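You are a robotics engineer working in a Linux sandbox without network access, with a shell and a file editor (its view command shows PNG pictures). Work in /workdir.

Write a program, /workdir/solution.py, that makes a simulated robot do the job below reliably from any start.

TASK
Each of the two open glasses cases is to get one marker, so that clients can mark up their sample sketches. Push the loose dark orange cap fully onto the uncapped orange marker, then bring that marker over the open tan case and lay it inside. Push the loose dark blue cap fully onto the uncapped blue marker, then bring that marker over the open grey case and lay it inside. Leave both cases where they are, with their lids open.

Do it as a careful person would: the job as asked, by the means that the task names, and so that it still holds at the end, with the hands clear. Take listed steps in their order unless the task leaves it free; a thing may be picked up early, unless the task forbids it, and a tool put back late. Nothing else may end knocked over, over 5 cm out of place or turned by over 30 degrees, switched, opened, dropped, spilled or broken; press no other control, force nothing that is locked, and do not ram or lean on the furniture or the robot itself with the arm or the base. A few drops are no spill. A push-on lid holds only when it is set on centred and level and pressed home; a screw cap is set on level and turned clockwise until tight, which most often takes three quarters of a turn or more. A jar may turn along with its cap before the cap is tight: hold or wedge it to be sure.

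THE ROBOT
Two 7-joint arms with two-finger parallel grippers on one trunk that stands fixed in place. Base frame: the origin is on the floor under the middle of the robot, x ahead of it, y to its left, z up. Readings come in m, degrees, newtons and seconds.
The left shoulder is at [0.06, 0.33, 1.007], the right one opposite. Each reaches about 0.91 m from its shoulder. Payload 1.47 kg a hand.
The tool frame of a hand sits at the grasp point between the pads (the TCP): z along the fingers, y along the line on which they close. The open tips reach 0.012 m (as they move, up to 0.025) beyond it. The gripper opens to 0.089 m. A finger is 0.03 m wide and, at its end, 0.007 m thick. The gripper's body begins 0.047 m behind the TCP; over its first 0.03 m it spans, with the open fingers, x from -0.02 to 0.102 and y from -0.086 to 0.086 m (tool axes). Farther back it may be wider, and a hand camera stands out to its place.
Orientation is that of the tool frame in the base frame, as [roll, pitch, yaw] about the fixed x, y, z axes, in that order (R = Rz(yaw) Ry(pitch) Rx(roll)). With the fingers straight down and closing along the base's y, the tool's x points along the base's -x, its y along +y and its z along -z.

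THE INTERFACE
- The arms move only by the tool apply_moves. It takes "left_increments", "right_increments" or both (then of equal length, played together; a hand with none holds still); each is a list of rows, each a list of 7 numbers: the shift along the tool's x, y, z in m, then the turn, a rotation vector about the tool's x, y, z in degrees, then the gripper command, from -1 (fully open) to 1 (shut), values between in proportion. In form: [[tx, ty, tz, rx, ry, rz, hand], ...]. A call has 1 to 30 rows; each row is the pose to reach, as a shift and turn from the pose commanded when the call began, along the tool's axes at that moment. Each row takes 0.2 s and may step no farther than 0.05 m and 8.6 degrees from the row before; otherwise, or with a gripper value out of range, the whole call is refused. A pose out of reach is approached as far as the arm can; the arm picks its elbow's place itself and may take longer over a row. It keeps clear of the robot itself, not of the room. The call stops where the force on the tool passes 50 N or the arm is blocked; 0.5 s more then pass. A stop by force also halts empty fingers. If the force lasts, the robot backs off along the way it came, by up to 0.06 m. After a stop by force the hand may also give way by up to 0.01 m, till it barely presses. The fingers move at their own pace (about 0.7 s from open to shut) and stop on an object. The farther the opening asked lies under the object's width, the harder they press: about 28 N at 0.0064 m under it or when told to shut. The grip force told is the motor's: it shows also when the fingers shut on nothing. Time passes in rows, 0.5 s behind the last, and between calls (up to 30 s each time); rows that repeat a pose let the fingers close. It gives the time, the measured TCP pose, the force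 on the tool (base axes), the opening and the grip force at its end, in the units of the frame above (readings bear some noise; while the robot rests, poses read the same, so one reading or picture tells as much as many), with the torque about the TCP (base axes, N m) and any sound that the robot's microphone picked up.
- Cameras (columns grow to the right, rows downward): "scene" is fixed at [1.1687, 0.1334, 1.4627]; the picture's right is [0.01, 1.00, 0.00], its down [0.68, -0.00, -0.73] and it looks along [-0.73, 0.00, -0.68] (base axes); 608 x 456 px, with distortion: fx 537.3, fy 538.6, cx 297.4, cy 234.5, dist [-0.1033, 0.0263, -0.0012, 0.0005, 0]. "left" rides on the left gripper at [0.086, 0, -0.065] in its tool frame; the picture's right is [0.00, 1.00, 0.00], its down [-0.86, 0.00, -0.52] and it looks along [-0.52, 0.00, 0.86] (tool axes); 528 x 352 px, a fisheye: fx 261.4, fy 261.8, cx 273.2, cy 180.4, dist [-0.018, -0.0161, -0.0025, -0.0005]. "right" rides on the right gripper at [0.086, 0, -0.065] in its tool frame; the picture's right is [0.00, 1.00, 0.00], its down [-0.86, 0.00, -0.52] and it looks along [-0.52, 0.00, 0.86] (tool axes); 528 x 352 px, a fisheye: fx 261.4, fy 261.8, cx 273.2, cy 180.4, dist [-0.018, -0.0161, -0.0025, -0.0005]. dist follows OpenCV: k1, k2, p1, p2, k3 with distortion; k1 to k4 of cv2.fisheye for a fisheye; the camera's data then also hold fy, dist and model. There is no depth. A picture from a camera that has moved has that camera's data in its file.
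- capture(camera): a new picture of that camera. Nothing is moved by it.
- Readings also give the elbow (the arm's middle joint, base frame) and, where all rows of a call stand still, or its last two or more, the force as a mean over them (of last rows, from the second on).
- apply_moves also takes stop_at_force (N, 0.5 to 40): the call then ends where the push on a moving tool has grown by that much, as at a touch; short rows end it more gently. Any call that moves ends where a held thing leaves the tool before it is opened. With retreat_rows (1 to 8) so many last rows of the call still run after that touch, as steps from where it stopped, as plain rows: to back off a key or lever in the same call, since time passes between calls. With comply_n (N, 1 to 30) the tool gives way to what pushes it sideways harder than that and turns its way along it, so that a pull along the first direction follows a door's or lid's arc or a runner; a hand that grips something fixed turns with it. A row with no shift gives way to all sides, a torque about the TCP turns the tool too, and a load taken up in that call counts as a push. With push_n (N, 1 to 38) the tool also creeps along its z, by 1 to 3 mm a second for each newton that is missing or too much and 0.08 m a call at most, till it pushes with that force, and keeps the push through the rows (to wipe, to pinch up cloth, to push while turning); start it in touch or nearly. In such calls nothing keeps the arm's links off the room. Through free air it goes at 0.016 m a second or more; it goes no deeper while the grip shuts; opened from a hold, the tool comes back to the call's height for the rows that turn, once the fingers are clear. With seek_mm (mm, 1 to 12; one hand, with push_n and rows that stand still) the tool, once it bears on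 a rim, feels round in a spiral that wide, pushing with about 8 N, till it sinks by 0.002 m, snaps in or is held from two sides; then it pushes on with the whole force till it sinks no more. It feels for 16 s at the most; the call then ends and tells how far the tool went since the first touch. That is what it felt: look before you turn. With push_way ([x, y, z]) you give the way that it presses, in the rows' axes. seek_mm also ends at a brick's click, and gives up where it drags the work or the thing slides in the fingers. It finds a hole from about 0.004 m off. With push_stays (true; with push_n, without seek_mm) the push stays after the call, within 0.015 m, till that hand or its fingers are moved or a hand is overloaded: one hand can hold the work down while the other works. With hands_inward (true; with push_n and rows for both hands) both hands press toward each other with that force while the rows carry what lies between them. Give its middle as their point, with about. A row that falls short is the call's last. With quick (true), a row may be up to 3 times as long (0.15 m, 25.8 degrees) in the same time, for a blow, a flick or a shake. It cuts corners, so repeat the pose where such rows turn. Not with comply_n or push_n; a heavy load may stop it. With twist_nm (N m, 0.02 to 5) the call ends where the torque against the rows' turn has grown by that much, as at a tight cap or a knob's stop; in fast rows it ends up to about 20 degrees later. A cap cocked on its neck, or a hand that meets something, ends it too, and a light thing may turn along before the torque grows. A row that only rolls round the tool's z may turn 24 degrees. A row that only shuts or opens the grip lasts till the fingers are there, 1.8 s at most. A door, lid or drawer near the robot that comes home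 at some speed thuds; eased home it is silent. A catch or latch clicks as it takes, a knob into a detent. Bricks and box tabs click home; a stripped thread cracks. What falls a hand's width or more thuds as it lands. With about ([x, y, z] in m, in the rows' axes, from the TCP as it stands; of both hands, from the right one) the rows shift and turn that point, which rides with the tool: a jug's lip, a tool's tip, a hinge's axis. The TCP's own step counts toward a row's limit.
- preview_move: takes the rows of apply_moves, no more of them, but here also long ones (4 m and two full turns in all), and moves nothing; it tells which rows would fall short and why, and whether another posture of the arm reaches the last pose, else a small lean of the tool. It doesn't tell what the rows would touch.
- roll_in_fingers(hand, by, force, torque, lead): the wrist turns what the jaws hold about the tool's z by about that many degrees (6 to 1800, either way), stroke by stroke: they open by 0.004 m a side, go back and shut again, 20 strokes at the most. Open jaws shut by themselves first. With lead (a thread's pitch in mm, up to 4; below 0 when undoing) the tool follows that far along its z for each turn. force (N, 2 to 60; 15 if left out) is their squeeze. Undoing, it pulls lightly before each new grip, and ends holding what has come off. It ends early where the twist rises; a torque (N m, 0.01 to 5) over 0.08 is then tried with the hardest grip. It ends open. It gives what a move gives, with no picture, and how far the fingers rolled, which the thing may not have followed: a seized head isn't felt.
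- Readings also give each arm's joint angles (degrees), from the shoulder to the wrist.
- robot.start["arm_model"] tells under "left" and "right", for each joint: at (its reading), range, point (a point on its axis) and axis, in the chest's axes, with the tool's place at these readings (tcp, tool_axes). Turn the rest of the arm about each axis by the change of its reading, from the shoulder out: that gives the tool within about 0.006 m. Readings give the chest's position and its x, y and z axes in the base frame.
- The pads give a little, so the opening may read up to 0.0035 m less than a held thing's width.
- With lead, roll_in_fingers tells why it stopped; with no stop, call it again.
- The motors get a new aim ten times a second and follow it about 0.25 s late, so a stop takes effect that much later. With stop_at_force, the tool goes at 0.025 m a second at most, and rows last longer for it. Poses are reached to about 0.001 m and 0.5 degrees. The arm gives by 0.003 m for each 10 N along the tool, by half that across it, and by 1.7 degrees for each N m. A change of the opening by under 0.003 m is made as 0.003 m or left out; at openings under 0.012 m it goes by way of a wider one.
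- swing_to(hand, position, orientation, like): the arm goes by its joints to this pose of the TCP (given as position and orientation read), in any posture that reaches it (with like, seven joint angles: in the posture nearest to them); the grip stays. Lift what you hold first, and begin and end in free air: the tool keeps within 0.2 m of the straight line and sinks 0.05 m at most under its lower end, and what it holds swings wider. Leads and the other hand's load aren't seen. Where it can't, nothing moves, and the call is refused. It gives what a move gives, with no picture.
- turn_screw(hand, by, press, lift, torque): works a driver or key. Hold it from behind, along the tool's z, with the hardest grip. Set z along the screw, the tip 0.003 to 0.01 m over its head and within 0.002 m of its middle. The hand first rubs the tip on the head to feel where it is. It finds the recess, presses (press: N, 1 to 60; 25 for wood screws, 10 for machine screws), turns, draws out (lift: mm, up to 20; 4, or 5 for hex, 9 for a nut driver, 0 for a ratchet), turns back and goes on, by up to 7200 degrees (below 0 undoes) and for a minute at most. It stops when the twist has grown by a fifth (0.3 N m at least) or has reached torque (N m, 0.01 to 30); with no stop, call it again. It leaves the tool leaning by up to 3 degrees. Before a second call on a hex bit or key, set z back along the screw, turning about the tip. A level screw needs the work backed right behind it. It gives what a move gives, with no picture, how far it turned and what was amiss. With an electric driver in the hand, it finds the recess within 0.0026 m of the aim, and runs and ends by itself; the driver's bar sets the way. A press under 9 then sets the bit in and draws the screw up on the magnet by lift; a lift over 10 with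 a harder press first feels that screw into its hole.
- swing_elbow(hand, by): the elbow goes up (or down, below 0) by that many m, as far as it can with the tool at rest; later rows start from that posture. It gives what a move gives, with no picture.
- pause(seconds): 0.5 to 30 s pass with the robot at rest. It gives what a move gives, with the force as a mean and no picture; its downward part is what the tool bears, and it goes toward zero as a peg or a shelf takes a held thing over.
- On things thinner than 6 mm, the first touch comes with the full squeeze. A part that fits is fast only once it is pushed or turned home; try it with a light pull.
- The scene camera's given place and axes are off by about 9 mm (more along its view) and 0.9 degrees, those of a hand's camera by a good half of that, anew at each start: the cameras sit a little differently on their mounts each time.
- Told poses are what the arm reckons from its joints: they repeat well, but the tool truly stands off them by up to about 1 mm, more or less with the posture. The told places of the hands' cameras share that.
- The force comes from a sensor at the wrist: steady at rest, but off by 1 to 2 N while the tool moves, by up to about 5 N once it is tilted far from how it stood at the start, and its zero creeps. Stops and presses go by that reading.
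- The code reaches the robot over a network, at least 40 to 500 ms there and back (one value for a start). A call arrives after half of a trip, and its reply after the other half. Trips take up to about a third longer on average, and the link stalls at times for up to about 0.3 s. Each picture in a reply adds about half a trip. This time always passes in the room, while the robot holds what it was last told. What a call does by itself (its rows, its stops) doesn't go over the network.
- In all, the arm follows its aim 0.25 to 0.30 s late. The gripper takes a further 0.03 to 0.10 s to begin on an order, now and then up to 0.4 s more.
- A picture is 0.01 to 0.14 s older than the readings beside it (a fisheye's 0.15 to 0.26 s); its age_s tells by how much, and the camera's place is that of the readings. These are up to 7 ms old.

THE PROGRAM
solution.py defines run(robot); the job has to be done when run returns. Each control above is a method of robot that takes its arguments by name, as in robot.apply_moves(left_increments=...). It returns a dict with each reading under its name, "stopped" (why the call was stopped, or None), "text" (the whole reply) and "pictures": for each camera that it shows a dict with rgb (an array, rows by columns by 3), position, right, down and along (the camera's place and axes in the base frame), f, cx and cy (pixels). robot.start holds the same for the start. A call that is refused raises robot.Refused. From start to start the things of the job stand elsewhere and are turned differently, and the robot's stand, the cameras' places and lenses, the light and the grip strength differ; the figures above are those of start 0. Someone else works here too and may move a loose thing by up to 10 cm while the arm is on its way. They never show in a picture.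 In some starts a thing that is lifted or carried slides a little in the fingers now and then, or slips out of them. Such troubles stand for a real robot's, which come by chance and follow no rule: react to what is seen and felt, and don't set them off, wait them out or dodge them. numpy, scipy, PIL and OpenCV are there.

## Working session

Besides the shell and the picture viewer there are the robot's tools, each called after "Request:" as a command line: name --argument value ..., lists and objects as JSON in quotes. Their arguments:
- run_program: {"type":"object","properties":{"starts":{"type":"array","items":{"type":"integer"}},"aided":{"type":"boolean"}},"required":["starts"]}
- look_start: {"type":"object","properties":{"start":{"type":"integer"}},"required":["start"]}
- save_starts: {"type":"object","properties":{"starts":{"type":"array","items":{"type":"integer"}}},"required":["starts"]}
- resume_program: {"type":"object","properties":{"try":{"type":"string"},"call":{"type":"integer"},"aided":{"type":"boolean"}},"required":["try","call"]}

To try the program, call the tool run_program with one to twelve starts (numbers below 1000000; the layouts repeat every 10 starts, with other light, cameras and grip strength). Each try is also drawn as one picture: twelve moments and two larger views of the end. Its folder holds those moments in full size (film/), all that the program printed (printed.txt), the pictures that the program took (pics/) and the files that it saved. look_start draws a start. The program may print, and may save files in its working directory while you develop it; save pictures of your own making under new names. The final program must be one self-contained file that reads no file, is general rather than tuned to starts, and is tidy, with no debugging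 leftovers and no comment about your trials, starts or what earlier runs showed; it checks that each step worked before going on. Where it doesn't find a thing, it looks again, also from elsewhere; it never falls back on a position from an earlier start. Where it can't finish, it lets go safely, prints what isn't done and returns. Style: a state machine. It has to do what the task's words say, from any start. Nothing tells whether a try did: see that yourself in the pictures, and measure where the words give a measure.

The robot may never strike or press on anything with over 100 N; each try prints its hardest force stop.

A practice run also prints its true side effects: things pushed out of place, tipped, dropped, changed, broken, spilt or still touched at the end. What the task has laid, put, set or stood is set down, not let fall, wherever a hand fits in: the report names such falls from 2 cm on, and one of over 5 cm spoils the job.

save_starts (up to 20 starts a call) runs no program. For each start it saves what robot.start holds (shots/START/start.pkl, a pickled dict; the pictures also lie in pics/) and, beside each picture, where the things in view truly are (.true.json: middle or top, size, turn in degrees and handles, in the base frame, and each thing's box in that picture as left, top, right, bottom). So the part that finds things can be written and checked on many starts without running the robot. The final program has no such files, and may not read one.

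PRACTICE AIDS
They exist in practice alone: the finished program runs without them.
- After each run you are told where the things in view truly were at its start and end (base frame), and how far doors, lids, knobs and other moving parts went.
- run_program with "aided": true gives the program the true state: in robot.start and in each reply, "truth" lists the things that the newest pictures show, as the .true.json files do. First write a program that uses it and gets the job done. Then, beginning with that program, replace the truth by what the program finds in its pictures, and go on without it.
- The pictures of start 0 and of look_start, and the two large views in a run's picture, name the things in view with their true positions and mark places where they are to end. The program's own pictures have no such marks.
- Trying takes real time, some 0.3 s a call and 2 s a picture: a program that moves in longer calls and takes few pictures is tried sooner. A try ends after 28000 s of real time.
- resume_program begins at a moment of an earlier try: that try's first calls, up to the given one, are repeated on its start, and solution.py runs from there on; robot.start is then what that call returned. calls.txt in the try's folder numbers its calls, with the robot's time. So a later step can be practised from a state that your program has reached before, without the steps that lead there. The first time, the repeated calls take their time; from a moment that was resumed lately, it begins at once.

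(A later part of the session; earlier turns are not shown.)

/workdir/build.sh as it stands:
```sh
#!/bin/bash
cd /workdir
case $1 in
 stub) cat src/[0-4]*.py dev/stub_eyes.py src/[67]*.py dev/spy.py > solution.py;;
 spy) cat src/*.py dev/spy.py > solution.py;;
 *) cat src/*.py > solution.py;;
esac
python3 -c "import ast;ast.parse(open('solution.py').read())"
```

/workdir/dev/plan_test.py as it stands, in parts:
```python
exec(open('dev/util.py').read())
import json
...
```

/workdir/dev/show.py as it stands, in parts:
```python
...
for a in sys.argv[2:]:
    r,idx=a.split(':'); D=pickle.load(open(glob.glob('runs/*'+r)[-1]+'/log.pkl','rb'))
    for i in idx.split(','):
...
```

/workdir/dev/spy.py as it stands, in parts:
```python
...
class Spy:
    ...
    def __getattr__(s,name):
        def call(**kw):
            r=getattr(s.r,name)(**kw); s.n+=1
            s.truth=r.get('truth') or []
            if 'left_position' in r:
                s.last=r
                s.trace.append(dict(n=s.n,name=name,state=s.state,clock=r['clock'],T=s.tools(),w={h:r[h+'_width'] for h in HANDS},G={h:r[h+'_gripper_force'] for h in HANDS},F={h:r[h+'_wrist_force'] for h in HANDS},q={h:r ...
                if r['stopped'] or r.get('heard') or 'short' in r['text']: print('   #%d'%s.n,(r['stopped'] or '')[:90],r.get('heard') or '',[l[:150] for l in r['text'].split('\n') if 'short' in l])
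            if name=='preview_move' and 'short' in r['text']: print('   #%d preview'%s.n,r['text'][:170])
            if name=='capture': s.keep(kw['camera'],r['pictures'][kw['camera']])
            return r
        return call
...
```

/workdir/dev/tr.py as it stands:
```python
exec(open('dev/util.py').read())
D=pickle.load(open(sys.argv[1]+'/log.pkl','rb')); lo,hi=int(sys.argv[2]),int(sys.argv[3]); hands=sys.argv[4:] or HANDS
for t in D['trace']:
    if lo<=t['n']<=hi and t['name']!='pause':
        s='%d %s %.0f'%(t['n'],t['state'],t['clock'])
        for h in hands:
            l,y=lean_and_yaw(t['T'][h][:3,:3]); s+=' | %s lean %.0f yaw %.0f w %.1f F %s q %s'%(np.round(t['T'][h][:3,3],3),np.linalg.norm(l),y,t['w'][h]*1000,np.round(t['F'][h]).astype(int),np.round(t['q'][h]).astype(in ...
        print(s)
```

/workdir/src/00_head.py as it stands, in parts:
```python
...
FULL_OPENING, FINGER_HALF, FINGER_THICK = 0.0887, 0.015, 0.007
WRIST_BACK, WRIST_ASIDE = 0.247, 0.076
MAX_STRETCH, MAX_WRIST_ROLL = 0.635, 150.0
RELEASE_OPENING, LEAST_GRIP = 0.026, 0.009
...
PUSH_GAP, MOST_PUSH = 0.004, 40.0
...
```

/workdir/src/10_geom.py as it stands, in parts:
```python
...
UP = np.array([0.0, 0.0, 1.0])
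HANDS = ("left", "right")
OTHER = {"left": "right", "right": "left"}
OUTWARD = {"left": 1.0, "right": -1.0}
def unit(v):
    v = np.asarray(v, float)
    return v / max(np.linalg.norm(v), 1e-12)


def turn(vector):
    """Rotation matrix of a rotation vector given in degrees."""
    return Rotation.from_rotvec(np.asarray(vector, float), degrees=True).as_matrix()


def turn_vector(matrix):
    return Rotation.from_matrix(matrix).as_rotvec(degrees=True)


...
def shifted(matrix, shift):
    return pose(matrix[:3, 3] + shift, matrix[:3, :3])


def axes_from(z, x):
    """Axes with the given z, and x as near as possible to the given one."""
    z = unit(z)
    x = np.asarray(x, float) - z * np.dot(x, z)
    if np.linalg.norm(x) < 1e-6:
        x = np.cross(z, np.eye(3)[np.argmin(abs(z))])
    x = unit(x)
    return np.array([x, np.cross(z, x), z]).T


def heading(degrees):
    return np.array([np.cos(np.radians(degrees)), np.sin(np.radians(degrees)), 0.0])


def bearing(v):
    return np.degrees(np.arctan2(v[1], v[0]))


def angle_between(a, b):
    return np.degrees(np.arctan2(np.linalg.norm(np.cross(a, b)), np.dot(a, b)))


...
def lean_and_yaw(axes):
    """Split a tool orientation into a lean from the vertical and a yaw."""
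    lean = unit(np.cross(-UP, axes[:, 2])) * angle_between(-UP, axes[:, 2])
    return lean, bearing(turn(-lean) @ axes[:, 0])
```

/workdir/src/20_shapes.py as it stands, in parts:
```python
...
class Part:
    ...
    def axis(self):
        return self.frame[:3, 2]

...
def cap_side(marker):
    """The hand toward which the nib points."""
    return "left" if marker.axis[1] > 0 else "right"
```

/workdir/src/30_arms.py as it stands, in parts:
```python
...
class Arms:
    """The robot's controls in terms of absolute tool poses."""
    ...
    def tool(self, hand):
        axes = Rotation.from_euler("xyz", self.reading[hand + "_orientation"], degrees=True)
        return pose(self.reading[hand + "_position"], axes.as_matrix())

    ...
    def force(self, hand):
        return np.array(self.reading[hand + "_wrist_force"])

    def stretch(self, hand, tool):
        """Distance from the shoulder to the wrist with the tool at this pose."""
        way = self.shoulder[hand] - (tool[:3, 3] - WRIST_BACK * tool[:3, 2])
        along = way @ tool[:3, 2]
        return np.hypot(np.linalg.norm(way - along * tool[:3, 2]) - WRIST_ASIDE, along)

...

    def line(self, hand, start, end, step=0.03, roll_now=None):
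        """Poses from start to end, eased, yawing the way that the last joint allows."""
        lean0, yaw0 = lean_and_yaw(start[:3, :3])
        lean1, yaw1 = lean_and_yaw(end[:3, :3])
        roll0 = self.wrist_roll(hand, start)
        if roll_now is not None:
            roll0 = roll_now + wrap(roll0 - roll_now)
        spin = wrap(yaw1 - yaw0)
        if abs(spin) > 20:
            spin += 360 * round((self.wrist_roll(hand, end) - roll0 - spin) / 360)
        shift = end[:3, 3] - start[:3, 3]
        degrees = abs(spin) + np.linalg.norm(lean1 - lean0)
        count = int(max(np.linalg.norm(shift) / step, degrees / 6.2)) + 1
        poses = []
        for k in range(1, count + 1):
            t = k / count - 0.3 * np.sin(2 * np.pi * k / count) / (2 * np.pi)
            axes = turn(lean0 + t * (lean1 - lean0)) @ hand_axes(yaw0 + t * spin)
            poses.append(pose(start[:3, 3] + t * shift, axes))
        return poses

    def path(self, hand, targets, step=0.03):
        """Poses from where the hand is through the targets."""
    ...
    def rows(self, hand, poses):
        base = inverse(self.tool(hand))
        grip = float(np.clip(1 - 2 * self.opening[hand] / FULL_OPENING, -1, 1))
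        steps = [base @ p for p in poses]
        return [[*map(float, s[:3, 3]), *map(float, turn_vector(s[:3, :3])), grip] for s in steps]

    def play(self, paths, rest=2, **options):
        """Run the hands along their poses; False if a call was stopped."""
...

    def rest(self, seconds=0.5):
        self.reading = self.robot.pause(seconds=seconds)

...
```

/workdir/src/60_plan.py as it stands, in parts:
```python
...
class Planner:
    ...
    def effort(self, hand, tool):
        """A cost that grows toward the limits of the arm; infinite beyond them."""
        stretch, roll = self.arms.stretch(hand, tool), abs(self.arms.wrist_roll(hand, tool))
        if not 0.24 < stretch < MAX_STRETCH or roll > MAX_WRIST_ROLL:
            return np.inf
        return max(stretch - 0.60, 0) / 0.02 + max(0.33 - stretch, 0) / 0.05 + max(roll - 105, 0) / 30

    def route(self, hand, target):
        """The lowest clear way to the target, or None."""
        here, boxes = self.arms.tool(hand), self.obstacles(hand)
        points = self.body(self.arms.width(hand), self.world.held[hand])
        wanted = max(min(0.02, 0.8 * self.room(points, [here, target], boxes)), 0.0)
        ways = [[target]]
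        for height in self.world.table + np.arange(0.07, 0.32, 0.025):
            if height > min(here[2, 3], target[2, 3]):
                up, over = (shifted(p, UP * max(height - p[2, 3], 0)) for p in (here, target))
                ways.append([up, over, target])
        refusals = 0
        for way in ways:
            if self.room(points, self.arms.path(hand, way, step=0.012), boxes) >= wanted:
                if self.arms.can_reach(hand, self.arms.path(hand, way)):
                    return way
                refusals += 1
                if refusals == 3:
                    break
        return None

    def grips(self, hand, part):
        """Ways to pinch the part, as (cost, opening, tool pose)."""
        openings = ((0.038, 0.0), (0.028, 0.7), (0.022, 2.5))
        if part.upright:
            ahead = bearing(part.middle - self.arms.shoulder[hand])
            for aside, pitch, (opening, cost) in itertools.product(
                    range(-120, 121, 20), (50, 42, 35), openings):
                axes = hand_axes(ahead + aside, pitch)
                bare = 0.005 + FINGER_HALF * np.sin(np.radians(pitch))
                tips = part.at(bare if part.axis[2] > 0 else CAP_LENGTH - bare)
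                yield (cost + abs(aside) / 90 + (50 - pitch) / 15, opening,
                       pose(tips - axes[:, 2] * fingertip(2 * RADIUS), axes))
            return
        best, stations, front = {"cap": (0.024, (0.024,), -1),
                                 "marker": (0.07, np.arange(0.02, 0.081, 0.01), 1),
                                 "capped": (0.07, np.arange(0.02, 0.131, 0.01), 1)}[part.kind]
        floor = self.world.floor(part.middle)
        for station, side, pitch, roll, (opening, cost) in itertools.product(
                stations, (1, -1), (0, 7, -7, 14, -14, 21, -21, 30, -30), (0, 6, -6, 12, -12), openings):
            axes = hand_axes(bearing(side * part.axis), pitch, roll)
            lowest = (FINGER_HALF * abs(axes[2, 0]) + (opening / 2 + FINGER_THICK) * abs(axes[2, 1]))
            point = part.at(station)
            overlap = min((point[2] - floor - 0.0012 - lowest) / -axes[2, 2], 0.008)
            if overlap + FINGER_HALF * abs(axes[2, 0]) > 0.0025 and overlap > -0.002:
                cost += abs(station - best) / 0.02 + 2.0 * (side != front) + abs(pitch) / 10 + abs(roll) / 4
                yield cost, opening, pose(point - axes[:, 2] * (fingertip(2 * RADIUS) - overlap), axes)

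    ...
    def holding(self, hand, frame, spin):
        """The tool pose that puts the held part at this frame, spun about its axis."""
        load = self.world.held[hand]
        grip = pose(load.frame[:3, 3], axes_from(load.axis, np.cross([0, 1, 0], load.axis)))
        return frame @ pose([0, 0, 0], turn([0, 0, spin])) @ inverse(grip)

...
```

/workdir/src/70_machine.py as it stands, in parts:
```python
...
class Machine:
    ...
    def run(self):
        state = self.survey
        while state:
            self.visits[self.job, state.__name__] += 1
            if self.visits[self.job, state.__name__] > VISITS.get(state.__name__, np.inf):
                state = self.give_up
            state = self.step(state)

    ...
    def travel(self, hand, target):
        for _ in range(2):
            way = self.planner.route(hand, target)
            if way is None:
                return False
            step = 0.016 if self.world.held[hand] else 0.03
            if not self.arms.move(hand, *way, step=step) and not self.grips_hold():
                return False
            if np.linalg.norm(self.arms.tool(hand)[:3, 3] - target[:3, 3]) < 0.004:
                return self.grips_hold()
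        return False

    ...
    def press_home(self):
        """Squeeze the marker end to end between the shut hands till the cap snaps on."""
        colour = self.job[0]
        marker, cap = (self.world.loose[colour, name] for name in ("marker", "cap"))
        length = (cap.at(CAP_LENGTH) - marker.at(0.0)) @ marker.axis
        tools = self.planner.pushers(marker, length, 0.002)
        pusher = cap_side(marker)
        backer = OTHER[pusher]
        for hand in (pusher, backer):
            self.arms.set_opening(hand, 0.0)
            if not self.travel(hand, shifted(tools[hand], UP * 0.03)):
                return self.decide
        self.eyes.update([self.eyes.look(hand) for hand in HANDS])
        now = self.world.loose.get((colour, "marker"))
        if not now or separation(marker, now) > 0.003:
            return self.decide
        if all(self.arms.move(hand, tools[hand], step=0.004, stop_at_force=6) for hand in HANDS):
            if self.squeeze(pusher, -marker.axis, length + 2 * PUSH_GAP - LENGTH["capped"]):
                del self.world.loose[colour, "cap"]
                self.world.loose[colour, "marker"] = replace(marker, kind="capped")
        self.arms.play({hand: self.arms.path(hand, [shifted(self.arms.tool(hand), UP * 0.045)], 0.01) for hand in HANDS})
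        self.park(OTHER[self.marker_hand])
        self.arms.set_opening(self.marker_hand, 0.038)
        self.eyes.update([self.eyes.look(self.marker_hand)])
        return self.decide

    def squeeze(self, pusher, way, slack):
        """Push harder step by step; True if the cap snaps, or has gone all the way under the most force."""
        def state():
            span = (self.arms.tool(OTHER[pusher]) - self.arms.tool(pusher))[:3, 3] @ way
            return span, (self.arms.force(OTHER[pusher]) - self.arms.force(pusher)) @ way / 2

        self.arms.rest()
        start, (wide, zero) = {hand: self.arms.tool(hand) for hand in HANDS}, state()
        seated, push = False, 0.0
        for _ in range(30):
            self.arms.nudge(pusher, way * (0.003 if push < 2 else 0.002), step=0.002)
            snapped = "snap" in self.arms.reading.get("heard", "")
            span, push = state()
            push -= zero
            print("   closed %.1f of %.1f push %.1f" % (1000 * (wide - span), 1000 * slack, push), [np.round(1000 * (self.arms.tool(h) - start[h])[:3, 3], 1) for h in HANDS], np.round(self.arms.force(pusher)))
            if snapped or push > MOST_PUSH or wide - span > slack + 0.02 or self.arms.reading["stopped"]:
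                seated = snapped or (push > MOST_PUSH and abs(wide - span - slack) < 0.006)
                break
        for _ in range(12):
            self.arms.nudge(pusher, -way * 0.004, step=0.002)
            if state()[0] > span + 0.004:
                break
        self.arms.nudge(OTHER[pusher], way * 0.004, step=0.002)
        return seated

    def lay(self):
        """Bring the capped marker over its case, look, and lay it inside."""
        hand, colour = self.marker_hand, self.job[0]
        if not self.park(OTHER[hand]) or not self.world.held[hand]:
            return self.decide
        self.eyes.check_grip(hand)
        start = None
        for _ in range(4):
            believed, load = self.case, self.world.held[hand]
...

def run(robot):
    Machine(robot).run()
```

```bash
cd /workdir && grep -v preview runs/010_start25/printed.txt | cut -c1-200 | head -40; grep preview runs/010_start25/printed.txt | cut -c1-220 | head -3; python3 dev/tr.py runs/010_start25 9 110 left | awk 'NR%2==1' | cut -c1-150 | head -50
```

```text
#0 t=0 survey 
#9 t=12 take ('left', ('orange', 'marker'))
#22 t=31 set_down left
#31 t=43 take ('left', ('orange', 'cap'))
#41 t=62 set_down left
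#51 t=76 take ('left', ('orange', 'cap'))
#79 t=97 set_down left
#88 t=107 slip_on 
#126 t=125 slip_on 
#164 t=144 slip_on 
#202 t=161 slip_on 
#240 t=179 slip_on 
#278 t=196 slip_on 
#316 t=213 slip_on 
#354 t=231 give_up 
#354 t=231 take ('right', ('blue', 'marker'))
#365 t=251 set_down right
#374 t=264 take ('left', ('blue', 'cap'))
#387 t=288 set_down left
   #391   ['left hand out of reach, approached as far as the arm can: row 3 (row 3: joint 7 at its end (1 is at the shoulder); short by 0.001 m and 5.0 degrees)']
#415 t=293 set_down left
#440 t=293 set_down left
#465 t=293 set_down left
#490 t=293 set_down left
#515 t=293 set_down left
#540 t=293 set_down left
#565 t=293 set_down left
#590 t=293 set_down left
#615 t=293 set_down left
#640 t=293 set_down left
#665 t=293 set_down left
#690 t=293 set_down left
#715 t=293 set_down left
#740 t=293 set_down left
#765 t=293 set_down left
#790 t=293 set_down left
#815 t=293 give_up 
#840 t=293 finish 
Not done: the orange marker does not lie capped in the tan case.
Not done: the blue marker does not lie capped in the grey case.
   #53 preview left hand would fall short: row 18 (row 18: joint 7 at its end (1 is at the shoulder); short by 0.0 m and 74.0 degrees; another posture of the arm reaches the last pose)
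   #54 preview left hand would fall short: row 19 (row 19: joint 7 at its end (1 is at the shoulder); short by 0.005 m and 75.0 degrees; another posture of the arm reaches the last pose
   #55 preview left hand would fall short: row 19, 20 (row 19: joint 7 at its end (1 is at the shoulder); short by 0.0 m and 76.0 degrees; another posture of the arm reaches the last po
11 take 16 | [0.6  0.14 0.92] lean 0 yaw 10 w 88.8 F [0 0 0] q [ 59  30 -49  96  24  66  14]
14 take 20 | [ 0.64  -0.029  0.822] lean 0 yaw 0 w 38.4 F [0 0 0] q [ 50  57 -34  62  30  69  19]
17 take 24 | [ 0.64  -0.03   0.777] lean 0 yaw 0 w 38.4 F [0 0 0] q [ 51  61 -34  63  32  65  18]
19 take 27 | [ 0.64  -0.03   0.777] lean 0 yaw 0 w 38.4 F [0 1 0] q [ 51  61 -34  63  32  65  18]
22 take 31 | [ 0.64  -0.03   0.822] lean 0 yaw 0 w 15.2 F [0 0 0] q [ 51  58 -34  61  30  69  19]
27 set_down 38 | [ 0.68  -0.006  0.786] lean 0 yaw 90 w 15.2 F [-1  0  0] q [ 46  70 -43  49  42  74 104]
29 set_down 41 | [ 0.679 -0.005  0.777] lean 0 yaw 90 w 26.0 F [0 1 0] q [ 46  70 -43  50  42  73 104]
32 take 45 | [ 0.679 -0.004  0.822] lean 0 yaw 90 w 38.0 F [-1  0  0] q [ 46  67 -43  48  41  77 105]
35 take 53 | [0.582 0.073 0.811] lean 50 yaw -26 w 38.0 F [0 0 0] q [-10  41  45 134  28 -43 -42]
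38 take 58 | [0.612 0.059 0.783] lean 50 yaw -26 w 38.0 F [-1  1  0] q [ -5  48  41 125  27 -42 -44]
41 take 62 | [0.581 0.074 0.812] lean 50 yaw -26 w 14.5 F [0 0 0] q [-10  41  46 134  28 -43 -43]
45 set_down 69 | [0.6   0.07  0.802] lean 30 yaw 90 w 14.5 F [-1  0  0] q [ 18  33   0 105  46  42  74]
48 set_down 73 | [0.6   0.07  0.783] lean 30 yaw 90 w 14.5 F [0 0 0] q [ 18  35   1 104  46  40  73]
50 set_down 76 | [0.6   0.069 0.828] lean 30 yaw 90 w 26.5 F [0 1 0] q [ 19  30  -1 104  43  44  77]
56 take 80 | [0.6   0.069 0.828] lean 30 yaw 90 w 28.3 F [0 1 0] q [ 19  30  -1 104  43  44  77]
71 take 86 | [0.596 0.061 0.822] lean 0 yaw 89 w 38.4 F [-1  0  0] q [ 39  35 -15  94  11  53 108]
74 take 91 | [0.595 0.061 0.776] lean 0 yaw 89 w 38.4 F [0 1 0] q [ 38  39 -14  96  12  46 108]
76 take 93 | [0.595 0.061 0.777] lean 0 yaw 89 w 38.4 F [0 0 0] q [ 38  39 -14  96  12  47 108]
79 take 97 | [0.595 0.062 0.822] lean 0 yaw 89 w 15.2 F [0 1 0] q [ 39  34 -15  95  11  52 109]
84 set_down 101 | [0.68  0.107 0.786] lean 0 yaw 90 w 15.2 F [-1  0  0] q [ 29  50 -14  75  13  57 103]
86 set_down 105 | [0.68  0.106 0.777] lean 0 yaw 90 w 26.0 F [-1  1  0] q [ 29  51 -14  74  13  57 103]
89 slip_on 109 | [0.68  0.106 0.822] lean 0 yaw 90 w 38.0 F [-1  1  0] q [ 30  47 -15  73  12  62 104]
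97 slip_on 113 | [0.68  0.106 0.822] lean 0 yaw 90 w 38.0 F [-1  1  0] q [ 30  47 -15  73  12  62 104]
```

```bash
cd /workdir && python3 - <<'E'
s=open('src/30_arms.py').read()
a=s.index('    def stretch(self'); b=s.index('    def line(self')
s=s[:a]+'''    def posture(self, hand, tool):
        """With the elbow up: the shoulder's distance from the wrist, and the wrist's three angles."""
        z = tool[:3, 2]
        flange = tool[:3, 3] - WRIST_BACK * z - self.shoulder[hand]
        forearm = unit(flange)
        for _ in range(3):
            wrist = flange - WRIST_ASIDE * unit(forearm - z * (forearm @ z))
            stretch = np.linalg.norm(wrist)
            bend = np.arccos(np.clip((stretch ** 2 + FOREARM ** 2 - UPPER_ARM ** 2) / (2 * stretch * FOREARM), -1, 1))
            dip = bend + FOREARM_SKEW - np.arcsin(wrist[2] / stretch)
            ahead = heading(bearing(wrist))
            forearm = ahead * np.cos(dip) - UP * np.sin(dip)
        side, hinge = cross(UP, ahead), cross(forearm, z)
        return (stretch, np.degrees(np.arctan2(hinge @ cross(forearm, side), hinge @ side)),
                angle_between(forearm, z), np.degrees(np.arctan2(-hinge @ tool[:3, 0], -hinge @ tool[:3, 1])))

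    def wrist_roll(self, hand, tool):
        return self.posture(hand, tool)[3]

'''+s[b:]
s=s.replace('''        steps = [base @ p for p in poses]
        return [[*map(float, s[:3, 3]), *map(float, turn_vector(s[:3, :3])), grip] for s in steps]
''','''        rows, last = [], np.zeros(3)
        for step in (base @ p for p in poses):
            short = turn_vector(step[:3, :3])
            last = min((short, short - 360 * unit(short)), key=lambda v: np.linalg.norm(v - last))
            rows.append([*map(float, step[:3, 3]), *map(float, last), grip])
        return rows
''')
open('src/30_arms.py','w').write(s)
h=open('src/00_head.py').read()
h=h.replace('WRIST_BACK, WRIST_ASIDE = 0.247, 0.076\n','UPPER_ARM, FOREARM, FOREARM_SKEW, WRIST_BACK, WRIST_ASIDE = 0.298, 0.351, 0.222, 0.247, 0.076\n')
open('src/00_head.py','w').write(h)
g=open('src/10_geom.py').read()
g=g.replace('''def turn(vector):''','''def cross(a, b):
    return np.array([a[1] * b[2] - a[2] * b[1], a[2] * b[0] - a[0] * b[2], a[0] * b[1] - a[1] * b[0]])


def turn(vector):''').replace('np.cross','cross')
open('src/10_geom.py','w').write(g)
E
cat > dev/q.py <<'E'
exec(open('dev/util.py').read())
class R: pass
r=R(); r.start=pickle.load(open('shots/0/start.pkl','rb')); A=Arms(r); print(A.roll_sign,A.shoulder)
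D=pickle.load(open(sys.argv[1]+'/log.pkl','rb'))
for h in HANDS:
    last=None
    for t in D['trace']:
        if last is None or abs(np.subtract(t['q'][h],last)).max()>float(sys.argv[2]):
            last=t['q'][h]; l,y=lean_and_yaw(t['T'][h][:3,:3]); p=A.posture(h,t['T'][h])
            print(h,t['n'],np.round(t['T'][h][:3,3],2),'lean %.0f yaw %.0f'%(np.linalg.norm(l),y),np.round(last).astype(int),'est %.3f'%p[0],np.round(p[1:]).astype(int))
E
python3 dev/q.py runs/010_start25 20
```

```text
{'left': np.float64(1.0), 'right': np.float64(-1.0)} {'left': array([0.06  , 0.3301, 1.0069]), 'right': array([ 0.06  , -0.3299,  1.0069])}
left 1 [0.56 0.22 0.97] lean 0 yaw -90 [ 72  17 -66 106  17  68 -90] est 0.484 [ 0 65 78]
left 4 [0.53 0.21 1.  ] lean 28 yaw -10 [ 61 -22 -44 137 -32  34  28] est 0.349 [ 5 29 -8]
left 7 [0.6  0.14 0.92] lean 0 yaw 10 [ 59  30 -49  96  24  66  14] est 0.521 [  0  62 -29]
left 14 [ 0.64 -0.03  0.82] lean 0 yaw 0 [ 50  57 -34  62  30  69  19] est 0.610 [  0  65 -32]
left 25 [ 0.68 -0.01  0.8 ] lean 0 yaw 90 [ 47  69 -44  48  42  75 104] est 0.630 [   0   68 -118]
left 34 [0.62 0.04 0.85] lean 29 yaw 24 [ 63  32 -35 112  50  17  15] est 0.449 [  4   9 -54]
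left 35 [0.58 0.07 0.81] lean 50 yaw -26 [-10  41  45 134  28 -43 -42] est 0.443 [ 179   12 -179]
left 44 [0.59 0.07 0.81] lean 33 yaw 40 [ 11  27  17 120  55  10  12] est 0.425 [-77  16   7]
left 45 [0.6  0.07 0.8 ] lean 30 yaw 90 [ 18  33   0 105  46  42  74] est 0.490 [-46  42 -73]
left 71 [0.6  0.06 0.82] lean 0 yaw 89 [ 39  35 -15  94  11  53 108] est 0.528 [   0   52 -115]
left 87 [0.68 0.11 0.82] lean 0 yaw 90 [ 30  47 -15  73  12  62 104] est 0.588 [   0   61 -110]
left 356 [0.56 0.32 0.91] lean 0 yaw -0 [  9  10  -9 115   2  55   0] est 0.453 [ 0 55 -1]
left 379 [0.48 0.09 0.81] lean 50 yaw -30 [ 73  35 -49 154 -20 -53  32] est 0.348 [ 180   20 -180]
left 390 [0.49 0.08 0.81] lean 34 yaw 39 [ 25  25 -15 128 -94 -29 152] est 0.341 [-108   14   34]
left 391 [0.5  0.07 0.81] lean 32 yaw 51 [ 49  35 -43 120 -95 -46 175] est 0.354 [-85  17   0]
right 1 [ 0.56 -0.22  0.97] lean 0 yaw 90 [ 69  16 -63 106  16  67 -89] est 0.485 [  0  66 -78]
right 4 [ 0.53 -0.21  1.  ] lean 28 yaw 10 [ 60 -21 -43 137 -31  34  27] est 0.348 [-5 29  8]
right 7 [ 0.6  -0.14  0.92] lean 0 yaw -10 [ 58  30 -47  96  23  65  15] est 0.521 [ 0 62 30]
right 11 [ 0.57 -0.32  0.91] lean 0 yaw 0 [ 50  16 -53 114  16  57 -11] est 0.455 [ 0 56  1]
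right 362 [ 0.57 -0.08  0.78] lean 0 yaw -0 [ 59  40 -37 103  32  48   6] est 0.492 [ 0 43 26]
right 368 [ 0.6  -0.04  0.8 ] lean 0 yaw 90 [ 44  40 -19  91  16  51 -71] est 0.537 [  0  50 -62]
right 376 [ 0.56 -0.32  0.91] lean 0 yaw 0 [ 46  15 -48 114  14  56  -9] est 0.454 [ 0 55  1]
```

```bash
cd /workdir && python3 - <<'E'
s=open('src/30_arms.py').read()
s=s.replace("np.degrees(np.arctan2(-hinge @ tool[:3, 0], -hinge @ tool[:3, 1])))","np.degrees(np.arctan2(hinge @ tool[:3, 0], -hinge @ tool[:3, 1])))")
s=s.replace('''    def rest(self''','''    def raise_elbow(self, hand):
        """Undo the elbow's drift to the side; the tool stays where it is."""
        if abs(self.reading[hand + "_joint angles"][2]) > 40:
            try:
                self.reading = self.robot.swing_elbow(hand=hand, by=0.2)
            except self.robot.Refused:
                pass

    def rest(self''')
open('src/30_arms.py','w').write(s)
p=open('src/60_plan.py').read()
a=p.index('        stretch, roll = self.arms.stretch'); b=p.index('    def route(self')
p=p[:a]+'''        stretch, twist, bend, roll = self.arms.posture(hand, tool)
        fold = bend * np.cos(np.radians(twist))
        if stretch > MAX_STRETCH or abs(roll) > MAX_WRIST_ROLL or fold < LEAST_WRIST_FOLD:
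            return np.inf
        return max(stretch - 0.60, 0) / 0.02 + max(28 - fold, 0) / 8 + max(abs(roll) - 105, 0) / 30

'''+p[b:]
p=p.replace("range(-120, 121, 20), (50, 42, 35), openings","range(-160, 161, 20), (50, 42, 35), openings").replace("cost + abs(aside) / 90 + (50 - pitch) / 15","cost + abs(aside) / 180 + (50 - pitch) / 15")
open('src/60_plan.py','w').write(p)
h=open('src/00_head.py').read()
h=h.replace('MAX_STRETCH, MAX_WRIST_ROLL = 0.635, 150.0','MAX_STRETCH, MAX_WRIST_ROLL, LEAST_WRIST_FOLD = 0.635, 150.0, 14.0')
open('src/00_head.py','w').write(h)
m=open('src/70_machine.py').read()
m=m.replace('''        for _ in range(2):
            way = self.planner.route''','''        self.arms.raise_elbow(hand)
        for _ in range(2):
            way = self.planner.route''')
open('src/70_machine.py','w').write(m)
y=open('dev/spy.py').read()
y=y.replace("if name=='preview_move' and 'short' in r['text']: print('   #%d preview'%s.n,r['text'][:170])","""if name=='preview_move' and 'short' in r['text']:
                s.np=getattr(s,'np',0)+1
                if s.np<8: print('   #%d preview'%s.n,r['text'][:4],r['text'].split('(',1)[-1][:80])""")
open('dev/spy.py','w').write(y)
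E
sed -i 's/np\.cross(/cross(/g' src/[2-7]*.py; python3 dev/plan_test.py | cut -c1-250; ./build.sh stub
```

```text
0 o=[0.695 0.02 ] | orange left [0.64 0.12] yaw -90 w 0.014 push -180/0 -90/0 cap right lean 35 -> [0.68 0.08] rise 30 2.4s | blue right [ 0.66 -0.  ] yaw 90 w 0.014 push -180/0 -90/0 cap left lean 50 -> [0.58 0.14] rise 10 0.9s
1 o=[0.695 0.02 ] | orange left [0.52 0.  ] yaw 90 w 0.014 push 90/0 -180/0 cap left lean 50 -> [0.68 0.12] rise 10 2.7s | blue right [ 0.58 -0.  ] yaw 75 w 0.014 push -180/0 90/0 cap left lean 50 -> [0.6  0.14] rise 10 2.5s
2 o=[ 0.695 -0.03 ] | orange left [0.64 0.08] yaw -90 w 0.014 push -180/7 -90/0 cap right lean 35 -> [0.68 0.06] rise 30 4.3s | blue right [ 0.6 -0. ] yaw 75 w 0.014 push -180/0 90/0 cap left lean 42 -> [0.56 0.04] rise 20 2.9s
3 o=[ 0.695 -0.03 ] | orange left [0.52 0.  ] yaw 90 w 0.014 push -180/0 -180/0 cap left lean 50 -> [ 0.68 -0.02] rise 10 1.6s | blue right [ 0.62 -0.06] yaw -105 w 0.014 push -180/0 -180/0 cap right lean 50 -> [0.56 0.08] rise 10 3.9s
4 o=[ 0.695 -0.03 ] | orange left [0.52 0.  ] yaw 90 w 0.014 push -180/0 -180/0 cap left lean 35 -> [0.68 0.08] rise 30 5.0s | blue right [ 0.64 -0.08] yaw 90 w 0.014 push -180/0 -90/7 cap left lean 50 -> [0.56 0.02] rise 10 0.5s
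5 o=[ 0.645 -0.03 ] | orange left [0.68 0.  ] yaw 90 w 0.014 push -180/0 -180/0 cap left lean 50 -> [0.6  0.02] rise 10 0.5s | blue right [ 0.6  -0.04] yaw 90 w 0.014 push -180/0 -180/7 cap left lean 50 -> [0.52 0.04] rise 10 1.3s
6 o=[0.695 0.02 ] | orange left [0.64 0.12] yaw -90 w 0.014 push -180/0 -180/0 cap right lean 35 -> [0.68 0.08] rise 30 2.7s | blue right [0.62 0.04] yaw 90 w 0.014 push -180/0 -90/0 cap left lean 50 -> [0.56 0.08] rise 10 6.2s
7 o=[0.645 0.02 ] | orange left [0.68 0.  ] yaw -75 w 0.014 push -180/0 -180/0 cap right lean 35 -> [0.62 0.06] rise 30 0.7s | blue right [ 0.58 -0.02] yaw 90 w 0.014 push -180/0 -90/0 cap left lean 50 -> [0.52 0.08] rise 10 0.5s
8 o=[ 0.595 -0.03 ] | orange left [ 0.62 -0.04] yaw 90 w 0.014 push -180/0 -180/0 cap left lean 50 -> [0.6  0.08] rise 10 0.7s | blue right [ 0.54 -0.06] yaw 90 w 0.014 push -180/0 -180/0 cap left lean 50 -> [0.5  0.08] rise 10 0.8s
9 o=[ 0.645 -0.03 ] | orange left [0.68 0.  ] yaw 90 w 0.014 push -180/0 -180/0 cap left lean 50 -> [0.6  0.02] rise 10 0.4s | blue right [ 0.58 -0.08] yaw 90 w 0.014 push -180/0 -180/0 cap left lean 50 -> [0.5  0.02] rise 10 0.4s
```

Request:
run_program --starts '[25]' --aided true

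```text
start 25: the program ran to its end; ended at 506 s after 346 calls; force stops 0; side effects: none; picture: runs/011_start25/film.png
truly, at the start (base frame, m): carrot orange marker middle [0.645, -0.03, 0.758], turned -90.0 degrees; tan case top [0.557, 0.189, 0.752], turned 12.0 degrees; harbour blue marker middle [0.575, -0.08, 0.758], turned -90.0 degrees; grey case top [0.501, -0.255, 0.752], turned -2.0 degrees; grey case lid middle [0.503, -0.194, 0.808], turned to 100.0 degrees (shut 0.0, open 100.0); tan case lid middle [0.544, 0.249, 0.808], turned to 100.0 degrees (shut 0.0, open 100.0); tan glasses case middle [0.557, 0.189, 0.761], turned 12.0 degrees; grey glasses case middle [0.501, -0.255, 0.761], turned -2.0 degrees; harbour blue marker cap middle [0.53, 0.06, 0.769], turned -90.0 degrees; carrot orange marker cap middle [0.63, 0.05, 0.769], turned -90.0 degrees; eraser middle [0.78, -0.31, 0.756], turned -20.0 degrees
truly, at the end (base frame, m): carrot orange marker middle [0.554, 0.186, 0.76], turned -78.0 degrees; tan case top [0.557, 0.189, 0.752], turned 12.0 degrees; harbour blue marker middle [0.497, -0.257, 0.76], turned -92.0 degrees; grey case top [0.501, -0.255, 0.752], turned -2.0 degrees; tan case lid middle [0.544, 0.249, 0.808], turned to 100.0 degrees (shut 0.0, open 100.0); harbour blue marker cap middle [0.561, -0.259, 0.76], turned -92.0 degrees; grey case lid middle [0.503, -0.194, 0.808], turned to 100.0 degrees (shut 0.0, open 100.0); grey glasses case middle [0.501, -0.255, 0.761], turned -2.0 degrees; carrot orange marker cap middle [0.616, 0.199, 0.76], turned 102.0 degrees; tan glasses case middle [0.557, 0.189, 0.761], turned 12.0 degrees; eraser middle [0.78, -0.31, 0.756], turned -20.0 degrees;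 caliper slide middle [0.777, -0.417, 0.753], slid to 0.0 (shut 0.0, open 0.15); caliper middle [0.774, -0.484, 0.752], turned -90.0 degrees; black felt pen cap middle [0.836, -0.162, 0.757], turned -120.0 degrees; sunglasses sketch middle [0.968, 0.286, 0.75], its own corners [[0.794, 0.318, 0.75], [0.893, 0.126, 0.75], [1.141, 0.254, 0.75], [1.042, 0.446, 0.75]], 100% lying open
truly, parts that move: grey case lid turns from 0 (shut) to 100 (open) degrees: 100 at the start, 100 to 100 on the way, 100 at the end; tan case lid turns from 0 (shut) to 100 (open) degrees: 100 at the start, 100 to 100 on the way, 100 at the end; caliper slide slides from 0 (shut) to 150 (open) mm: 0 at the start, 0 to 0 on the way, 0 at the end; ruler roller turns from 0 (shut) to 360 (open) degrees: 0.1 at the start, 0.1 to 0.1 on the way, 0.1 at the end
 -0.1,  0. ])] [-0.  0. -1.]
   closed 8.0 of 10.4 push 1.1 [array([-0.1, -8.4, -0.3]), array([ 0.1, -0.4,  0. ])] [-0.  1. -0.]
   closed 8.0 of 10.4 push 3.4 [array([ 0.6, -9.5, -0.5]), array([ 0. , -1.5,  0.1])] [-1.  4.  1.]
   closed 8.0 of 10.4 push 4.3 [array([  1.1, -10.6,   0. ]), array([ 0.4, -2.6,  0.1])] [-0.  5.  1.]
   closed 8.5 of 10.4 push 5.3 [array([  0.9, -11.9,   0.1]), array([ 0.3, -3.4,  0.2])] [-0.  6.  1.]
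   closed 8.5 of 10.4 push 6.2 [array([  1.6, -12.9,   0. ]), array([ 0.7, -4.4,  0. ])] [-0.  7.  1.]
   closed 8.4 of 10.4 push 7.5 [array([  1.6, -14.1,   0.3]), array([ 1.1, -5.7,  0. ])] [0. 8. 1.]
   closed 8.5 of 10.4 push 8.5 [array([  1.9, -14.7,   0. ]), array([ 0.8, -6.2,  0.1])] [-0. 10.  2.]
   closed 8.6 of 10.4 push 9.5 [array([  1.9, -15.5,   0.2]), array([ 1.2, -6.9,  0.3])] [-0. 11.  2.]
   closed 8.5 of 10.4 push 10.7 [array([  2.5, -16.6,   0.1]), array([ 1.4, -8.1, -0.1])] [ 0. 12.  2.]
   closed 8.5 of 10.4 push 11.4 [array([  3. , -17.1,   0.2]), array([ 1.5, -8.6,  0. ])] [-0. 12.  2.]
   closed 8.9 of 10.4 push 12.7 [array([  3.1, -18.5,   0.2]), array([ 1.7, -9.6,  0.1])] [-0. 14.  2.]
   closed 8.9 of 10.4 push 14.0 [array([  3.3, -19.2,  -0.2]), array([  1.7, -10.3,   0.2])] [ 0. 15.  3.]
   closed 8.9 of 10.4 push 15.2 [array([  3.7, -20.1,  -0.2]), array([  1.9, -11.2,   0.1])] [-0. 17.  3.]
   closed 9.2 of 10.4 push 16.4 [array([  3.6, -21.2,  -0.3]), array([  2.1, -12. ,   0.1])] [-0. 18.  3.]
   closed 8.8 of 10.4 push 17.1 [array([  4.4, -21.9,  -0.3]), array([  2.1, -13.1,   0.2])] [ 0. 19.  3.]
   closed 9.2 of 10.4 push 18.4 [array([  4.8, -23.2,  -0.3]), array([  2.4, -14. ,   0.3])] [ 0. 20.  3.]
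   closed 9.0 of 10.4 push 19.5 [array([  5.3, -24. ,  -0.4]), array([  2.4, -15. ,   0.2])] [-0. 21.  3.]
   closed 9.0 of 10.4 push 20.4 [array([  5.5, -24.8,  -0.1]), array([  2.9, -15.8,   0.3])] [-1. 22.  4.]
   closed 8.9 of 10.4 push 22.1 [array([  5.5, -26. ,  -0.3]), array([  2.8, -17.1,   0.4])] [-1. 24.  4.]
   closed 9.6 of 10.4 push 22.9 [array([  6. , -27.1,  -0.3]), array([  2.9, -17.5,   0.3])] [-1. 25.  4.]
   closed 9.1 of 10.4 push 23.8 [array([  6.4, -27.6,  -0.3]), array([  3.2, -18.5,   0.4])] [-1. 26.  4.]
   #303  snap []
   closed 10.4 of 10.4 push 25.1 [array([  6.7, -29.5,   0.1]), array([  3.3, -19.1,   0.4])] [-0. 28.  5.]
#321 t=467 take ('right', ('blue', 'marker'))
#332 t=486 lay 
#343 t=504 confirm 
#344 t=504 finish 
Both markers are capped and lie in their cases.
```

```bash
cd /workdir && grep -v closed runs/011_start25/printed.txt | cut -c1-160; grep closed runs/011_start25/printed.txt | head -34 | awk 'NR%4==2' | cut -c1-140; python3 dev/q.py runs/011_start25 35 | cut -c1-130
```

```text
#0 t=0 survey 
#9 t=12 take ('left', ('orange', 'marker'))
#24 t=34 set_down left
#33 t=46 take ('left', ('orange', 'cap'))
#44 t=64 set_down left
#55 t=79 take ('left', ('orange', 'cap'))
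#67 t=100 set_down left
#76 t=111 slip_on 
#103 t=143 press_home 
   #143  snap []
#161 t=231 take ('left', ('orange', 'marker'))
#171 t=245 lay 
#182 t=261 confirm 
#183 t=261 take ('right', ('blue', 'marker'))
#194 t=278 set_down right
#203 t=291 take ('left', ('blue', 'cap'))
   #217 stopped in row 7 (left hand): the held thing left the tool; the commanded pose is now the   []
The blue cap slipped out of the left hand.
#218 t=317 search 
#223 t=325 take ('left', ('blue', 'cap'))
#232 t=340 set_down left
#241 t=350 slip_on 
#266 t=379 press_home 
   #303  snap []
#321 t=467 take ('right', ('blue', 'marker'))
#332 t=486 lay 
#343 t=504 confirm 
#344 t=504 finish 
Both markers are capped and lie in their cases.
   closed 5.8 of 15.5 push 0.1 [array([ 0. , -5.8,  0.1]), array([0., 0., 0.])] [-0.  1.  0.]
   closed 13.7 of 15.5 push 3.3 [array([  0.9, -15.5,   0.2]), array([ 0.2, -1.8,  0.1])] [-0.  4.  1.]
   closed 13.9 of 15.5 push 7.1 [array([  1.5, -19.6,   0.7]), array([ 1.5, -5.7,  0. ])] [0. 8. 1.]
   closed 14.3 of 15.5 push 10.8 [array([  2.6, -23.3,   0.8]), array([ 1.9, -9. ,  0.1])] [-0. 12.  2.]
   closed 14.9 of 15.5 push 15.0 [array([  4.3, -27.5,   0.7]), array([  2.6, -12.6,   0.2])] [-0. 16.  2.]
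   closed 15.0 of 15.5 push 19.2 [array([  4.6, -31.5,   0.7]), array([  3.3, -16.5,   0.4])] [ 0. 21.  3.]
   closed 15.4 of 15.5 push 23.0 [array([  5.4, -35.4,   0.4]), array([  3.5, -20. ,   0.2])] [ 0. 26.  4.]
   closed 5.6 of 10.4 push 0.1 [array([-0.7, -5.7, -0.2]), array([ 0. , -0.1,  0. ])] [-0.  0. -1.]
   closed 8.5 of 10.4 push 5.3 [array([  0.9, -11.9,   0.1]), array([ 0.3, -3.4,  0.2])] [-0.  6.  1.]
{'left': np.float64(1.0), 'right': np.float64(-1.0)} {'left': array([0.06  , 0.3301, 1.0069]), 'right': array([ 0.06  , -0.3299,  
left 1 [0.56 0.22 0.97] lean 0 yaw -90 [ 71  17 -65 106  17  67 -90] est 0.484 [  0  65 -78]
left 4 [0.53 0.21 1.  ] lean 28 yaw -10 [ 60 -21 -44 137 -32  34  28] est 0.349 [ 6 29  9]
left 7 [0.6  0.14 0.92] lean 0 yaw 10 [ 58  30 -48  95  25  66  14] est 0.522 [ 0 62 29]
left 16 [ 0.64 -0.03  0.82] lean 0 yaw -0 [ 38  53 -11  63   9  66  27] est 0.610 [ 0 65 32]
left 27 [ 0.68 -0.01  0.8 ] lean 0 yaw 90 [ 39  64 -23  50  22  70 110] est 0.630 [  0  68 118]
left 36 [0.6  0.01 0.81] lean 50 yaw 54 [ 75  58 -43  82 -16  60 109] est 0.572 [ 52  73 126]
left 48 [0.6  0.02 0.82] lean 12 yaw 76 [ 33  32  -3 102  -5  35 110] est 0.502 [  7  36 112]
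left 58 [0.6  0.03 0.82] lean 13 yaw -13 [ 4 36 26 97 -4 44 15] est 0.519 [-17  45   1]
left 59 [0.59 0.02 0.82] lean 0 yaw -96 [  3  43  35  88 -27  58 -50] est 0.545 [  0  54 -66]
left 106 [0.68 0.09 0.81] lean 0 yaw 12 [ 13  50  14  70 -12  62  39] est 0.595 [ 0 61 33]
left 107 [0.68 0.1  0.81] lean 0 yaw 89 [ 21  48  -2  72   1  59 108] est 0.590 [  0  59 109]
left 174 [0.61 0.1  0.85] lean 9 yaw 49 [13 38 11 83 -1 66 71] est 0.563 [-6 67 67]
left 185 [0.57 0.32 0.91] lean 0 yaw 0 [ -9  10  11 114  -2  56   3] est 0.455 [ 0 56  1]
left 208 [0.52 0.13 0.89] lean 31 yaw 31 [ 17  11  17 121 -44  54  94] est 0.424 [40 52 92]
left 209 [0.49 0.02 0.81] lean 50 yaw 50 [ 38  36  18 103 -62  75 140] est 0.492 [ 53  68 136]
left 220 [0.51 0.02 0.92] lean 26 yaw 4 [ 16  13  28 115 -41  50  72] est 0.450 [34 47 67]
left 221 [0.53 0.02 1.  ] lean 20 yaw -33 [  1   4  33 114  -3  42   2] est 0.455 [ 0 42  0]
left 226 [0.53 0.07 0.82] lean 0 yaw -124 [ -5  30  38 109 -24  49 -79] est 0.471 [  0  46 -95]
left 269 [0.6  0.05 0.81] lean 0 yaw 8 [20 37 10 92 -8 52 40] est 0.536 [ 0 52 36]
left 270 [0.6  0.06 0.81] lean 0 yaw 90 [ 32  36  -6  94   5  50 113] est 0.529 [  0  50 116]
left 319 [0.57 0.32 0.91] lean 0 yaw 0 [  5  10  -4 114   1  55   1] est 0.454 [ 0 55  1]
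right 1 [ 0.56 -0.22  0.97] lean 0 yaw 90 [ 69  16 -63 106  15  67 -89] est 0.484 [ 0 65 78]
right 4 [ 0.53 -0.21  1.  ] lean 28 yaw 10 [ 60 -21 -43 137 -31  33  27] est 0.349 [-5 29 -8]
right 7 [ 0.6  -0.14  0.92] lean 0 yaw -10 [ 58  30 -47  95  24  66  14] est 0.522 [  0  62 -29]
right 12 [ 0.56 -0.32  0.91] lean 0 yaw -0 [ 18  10 -18 114   4  56  -2] est 0.454 [ 0 56 -1]
right 110 [ 0.68 -0.1   0.81] lean 0 yaw -91 [ 35  50 -22  74  19  60 102] est 0.586 [   0   59 -111]
right 159 [ 0.56 -0.32  0.91] lean 0 yaw -0 [ 16  10 -16 115   3  56  -1] est 0.454 [ 0 55 -1]
right 197 [ 0.6  -0.04  0.8 ] lean 0 yaw 90 [ 20  38   9  92  -7  50 -58] est 0.535 [ 0 49 62]
right 205 [ 0.56 -0.32  0.91] lean 0 yaw -0 [  9  10  -8 115   2  55   0] est 0.453 [ 0 55 -1]
right 273 [ 0.59 -0.2   0.9 ] lean 5 yaw -59 [ 21  22  -9 100   5  64  70] est 0.510 [  1  64 -72]
right 323 [ 0.6  -0.09  0.82] lean 3 yaw 11 [17 35  8 92 -4 56 15] est 0.533 [  1  56 -11]
right 324 [ 0.6  -0.05  0.82] lean 0 yaw 90 [  9  38  22  91 -16  54 -53] est 0.537 [ 0 53 63]
right 336 [ 0.49 -0.26  0.84] lean 10 yaw -2 [ -6   5  11 135  14  40  -4] est 0.364 [15 40  5]
```

```bash
cd /workdir && python3 - <<'E'
m=open('src/70_machine.py').read()
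a=m.index('    def squeeze(self'); b=m.index('    def lay(self')
m=m[:a]+'''    def squeeze(self, way, slack):
        """Push harder step by step; True if the cap snaps, or has gone all the way under the most force."""
        def close_in(step):
            self.arms.play({hand: self.arms.path(hand, [shifted(self.arms.tool(hand), way * OUTWARD[hand] * step)], 0.002)
                            for hand in HANDS})
            span = (self.arms.tool("right") - self.arms.tool("left"))[:3, 3] @ way
            return np.array([-span, (self.arms.force("right") - self.arms.force("left")) @ way / 2])

        start = close_in(0.0)
        seated, closed, push = False, 0.0, 0.0
        for _ in range(32):
            closed, push = close_in(0.002 if push < MOST_PUSH - 4 else 0.001) - start
            snapped = "snap" in self.arms.reading.get("heard", "")
            if snapped or push > MOST_PUSH or closed > slack + 0.015 or self.arms.reading["stopped"]:
                seated = snapped or (push > MOST_PUSH and abs(closed - slack) < 0.006)
                break
        print("   closed %.1f of %.1f push %.1f" % (1000 * closed, 1000 * slack, push))
        tight = closed
        for _ in range(10):
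            closed, push = close_in(-0.002 - max(push, 0) / 3000) - start
            if closed < tight - 0.006:
                break
        return seated

'''+m[b:]
m=m.replace("self.squeeze(pusher, -marker.axis, length","self.squeeze(-np.sign(marker.axis[1]) * marker.axis, length")
m=m.replace('''        pusher = cap_side(marker)
        backer = OTHER[pusher]
        for hand in (pusher, backer):''','''        for hand in (cap_side(marker), OTHER[cap_side(marker)]):''')
open('src/70_machine.py','w').write(m)
y=open('dev/spy.py').read()
y=y.replace('''def run(robot):
''','''def run(robot):
    import sys; out=sys.stdout; sys.stdout=open('spy.txt','w')
''')
y+='''    sys.stdout.close(); sys.stdout=out
    L=open('spy.txt').read().split('\\n'); print([l[:70] for l in L if l and l[0] not in '# '])
'''
open('dev/spy.py','w').write(y)
E
./build.sh stub
```

```text
(no output)
```

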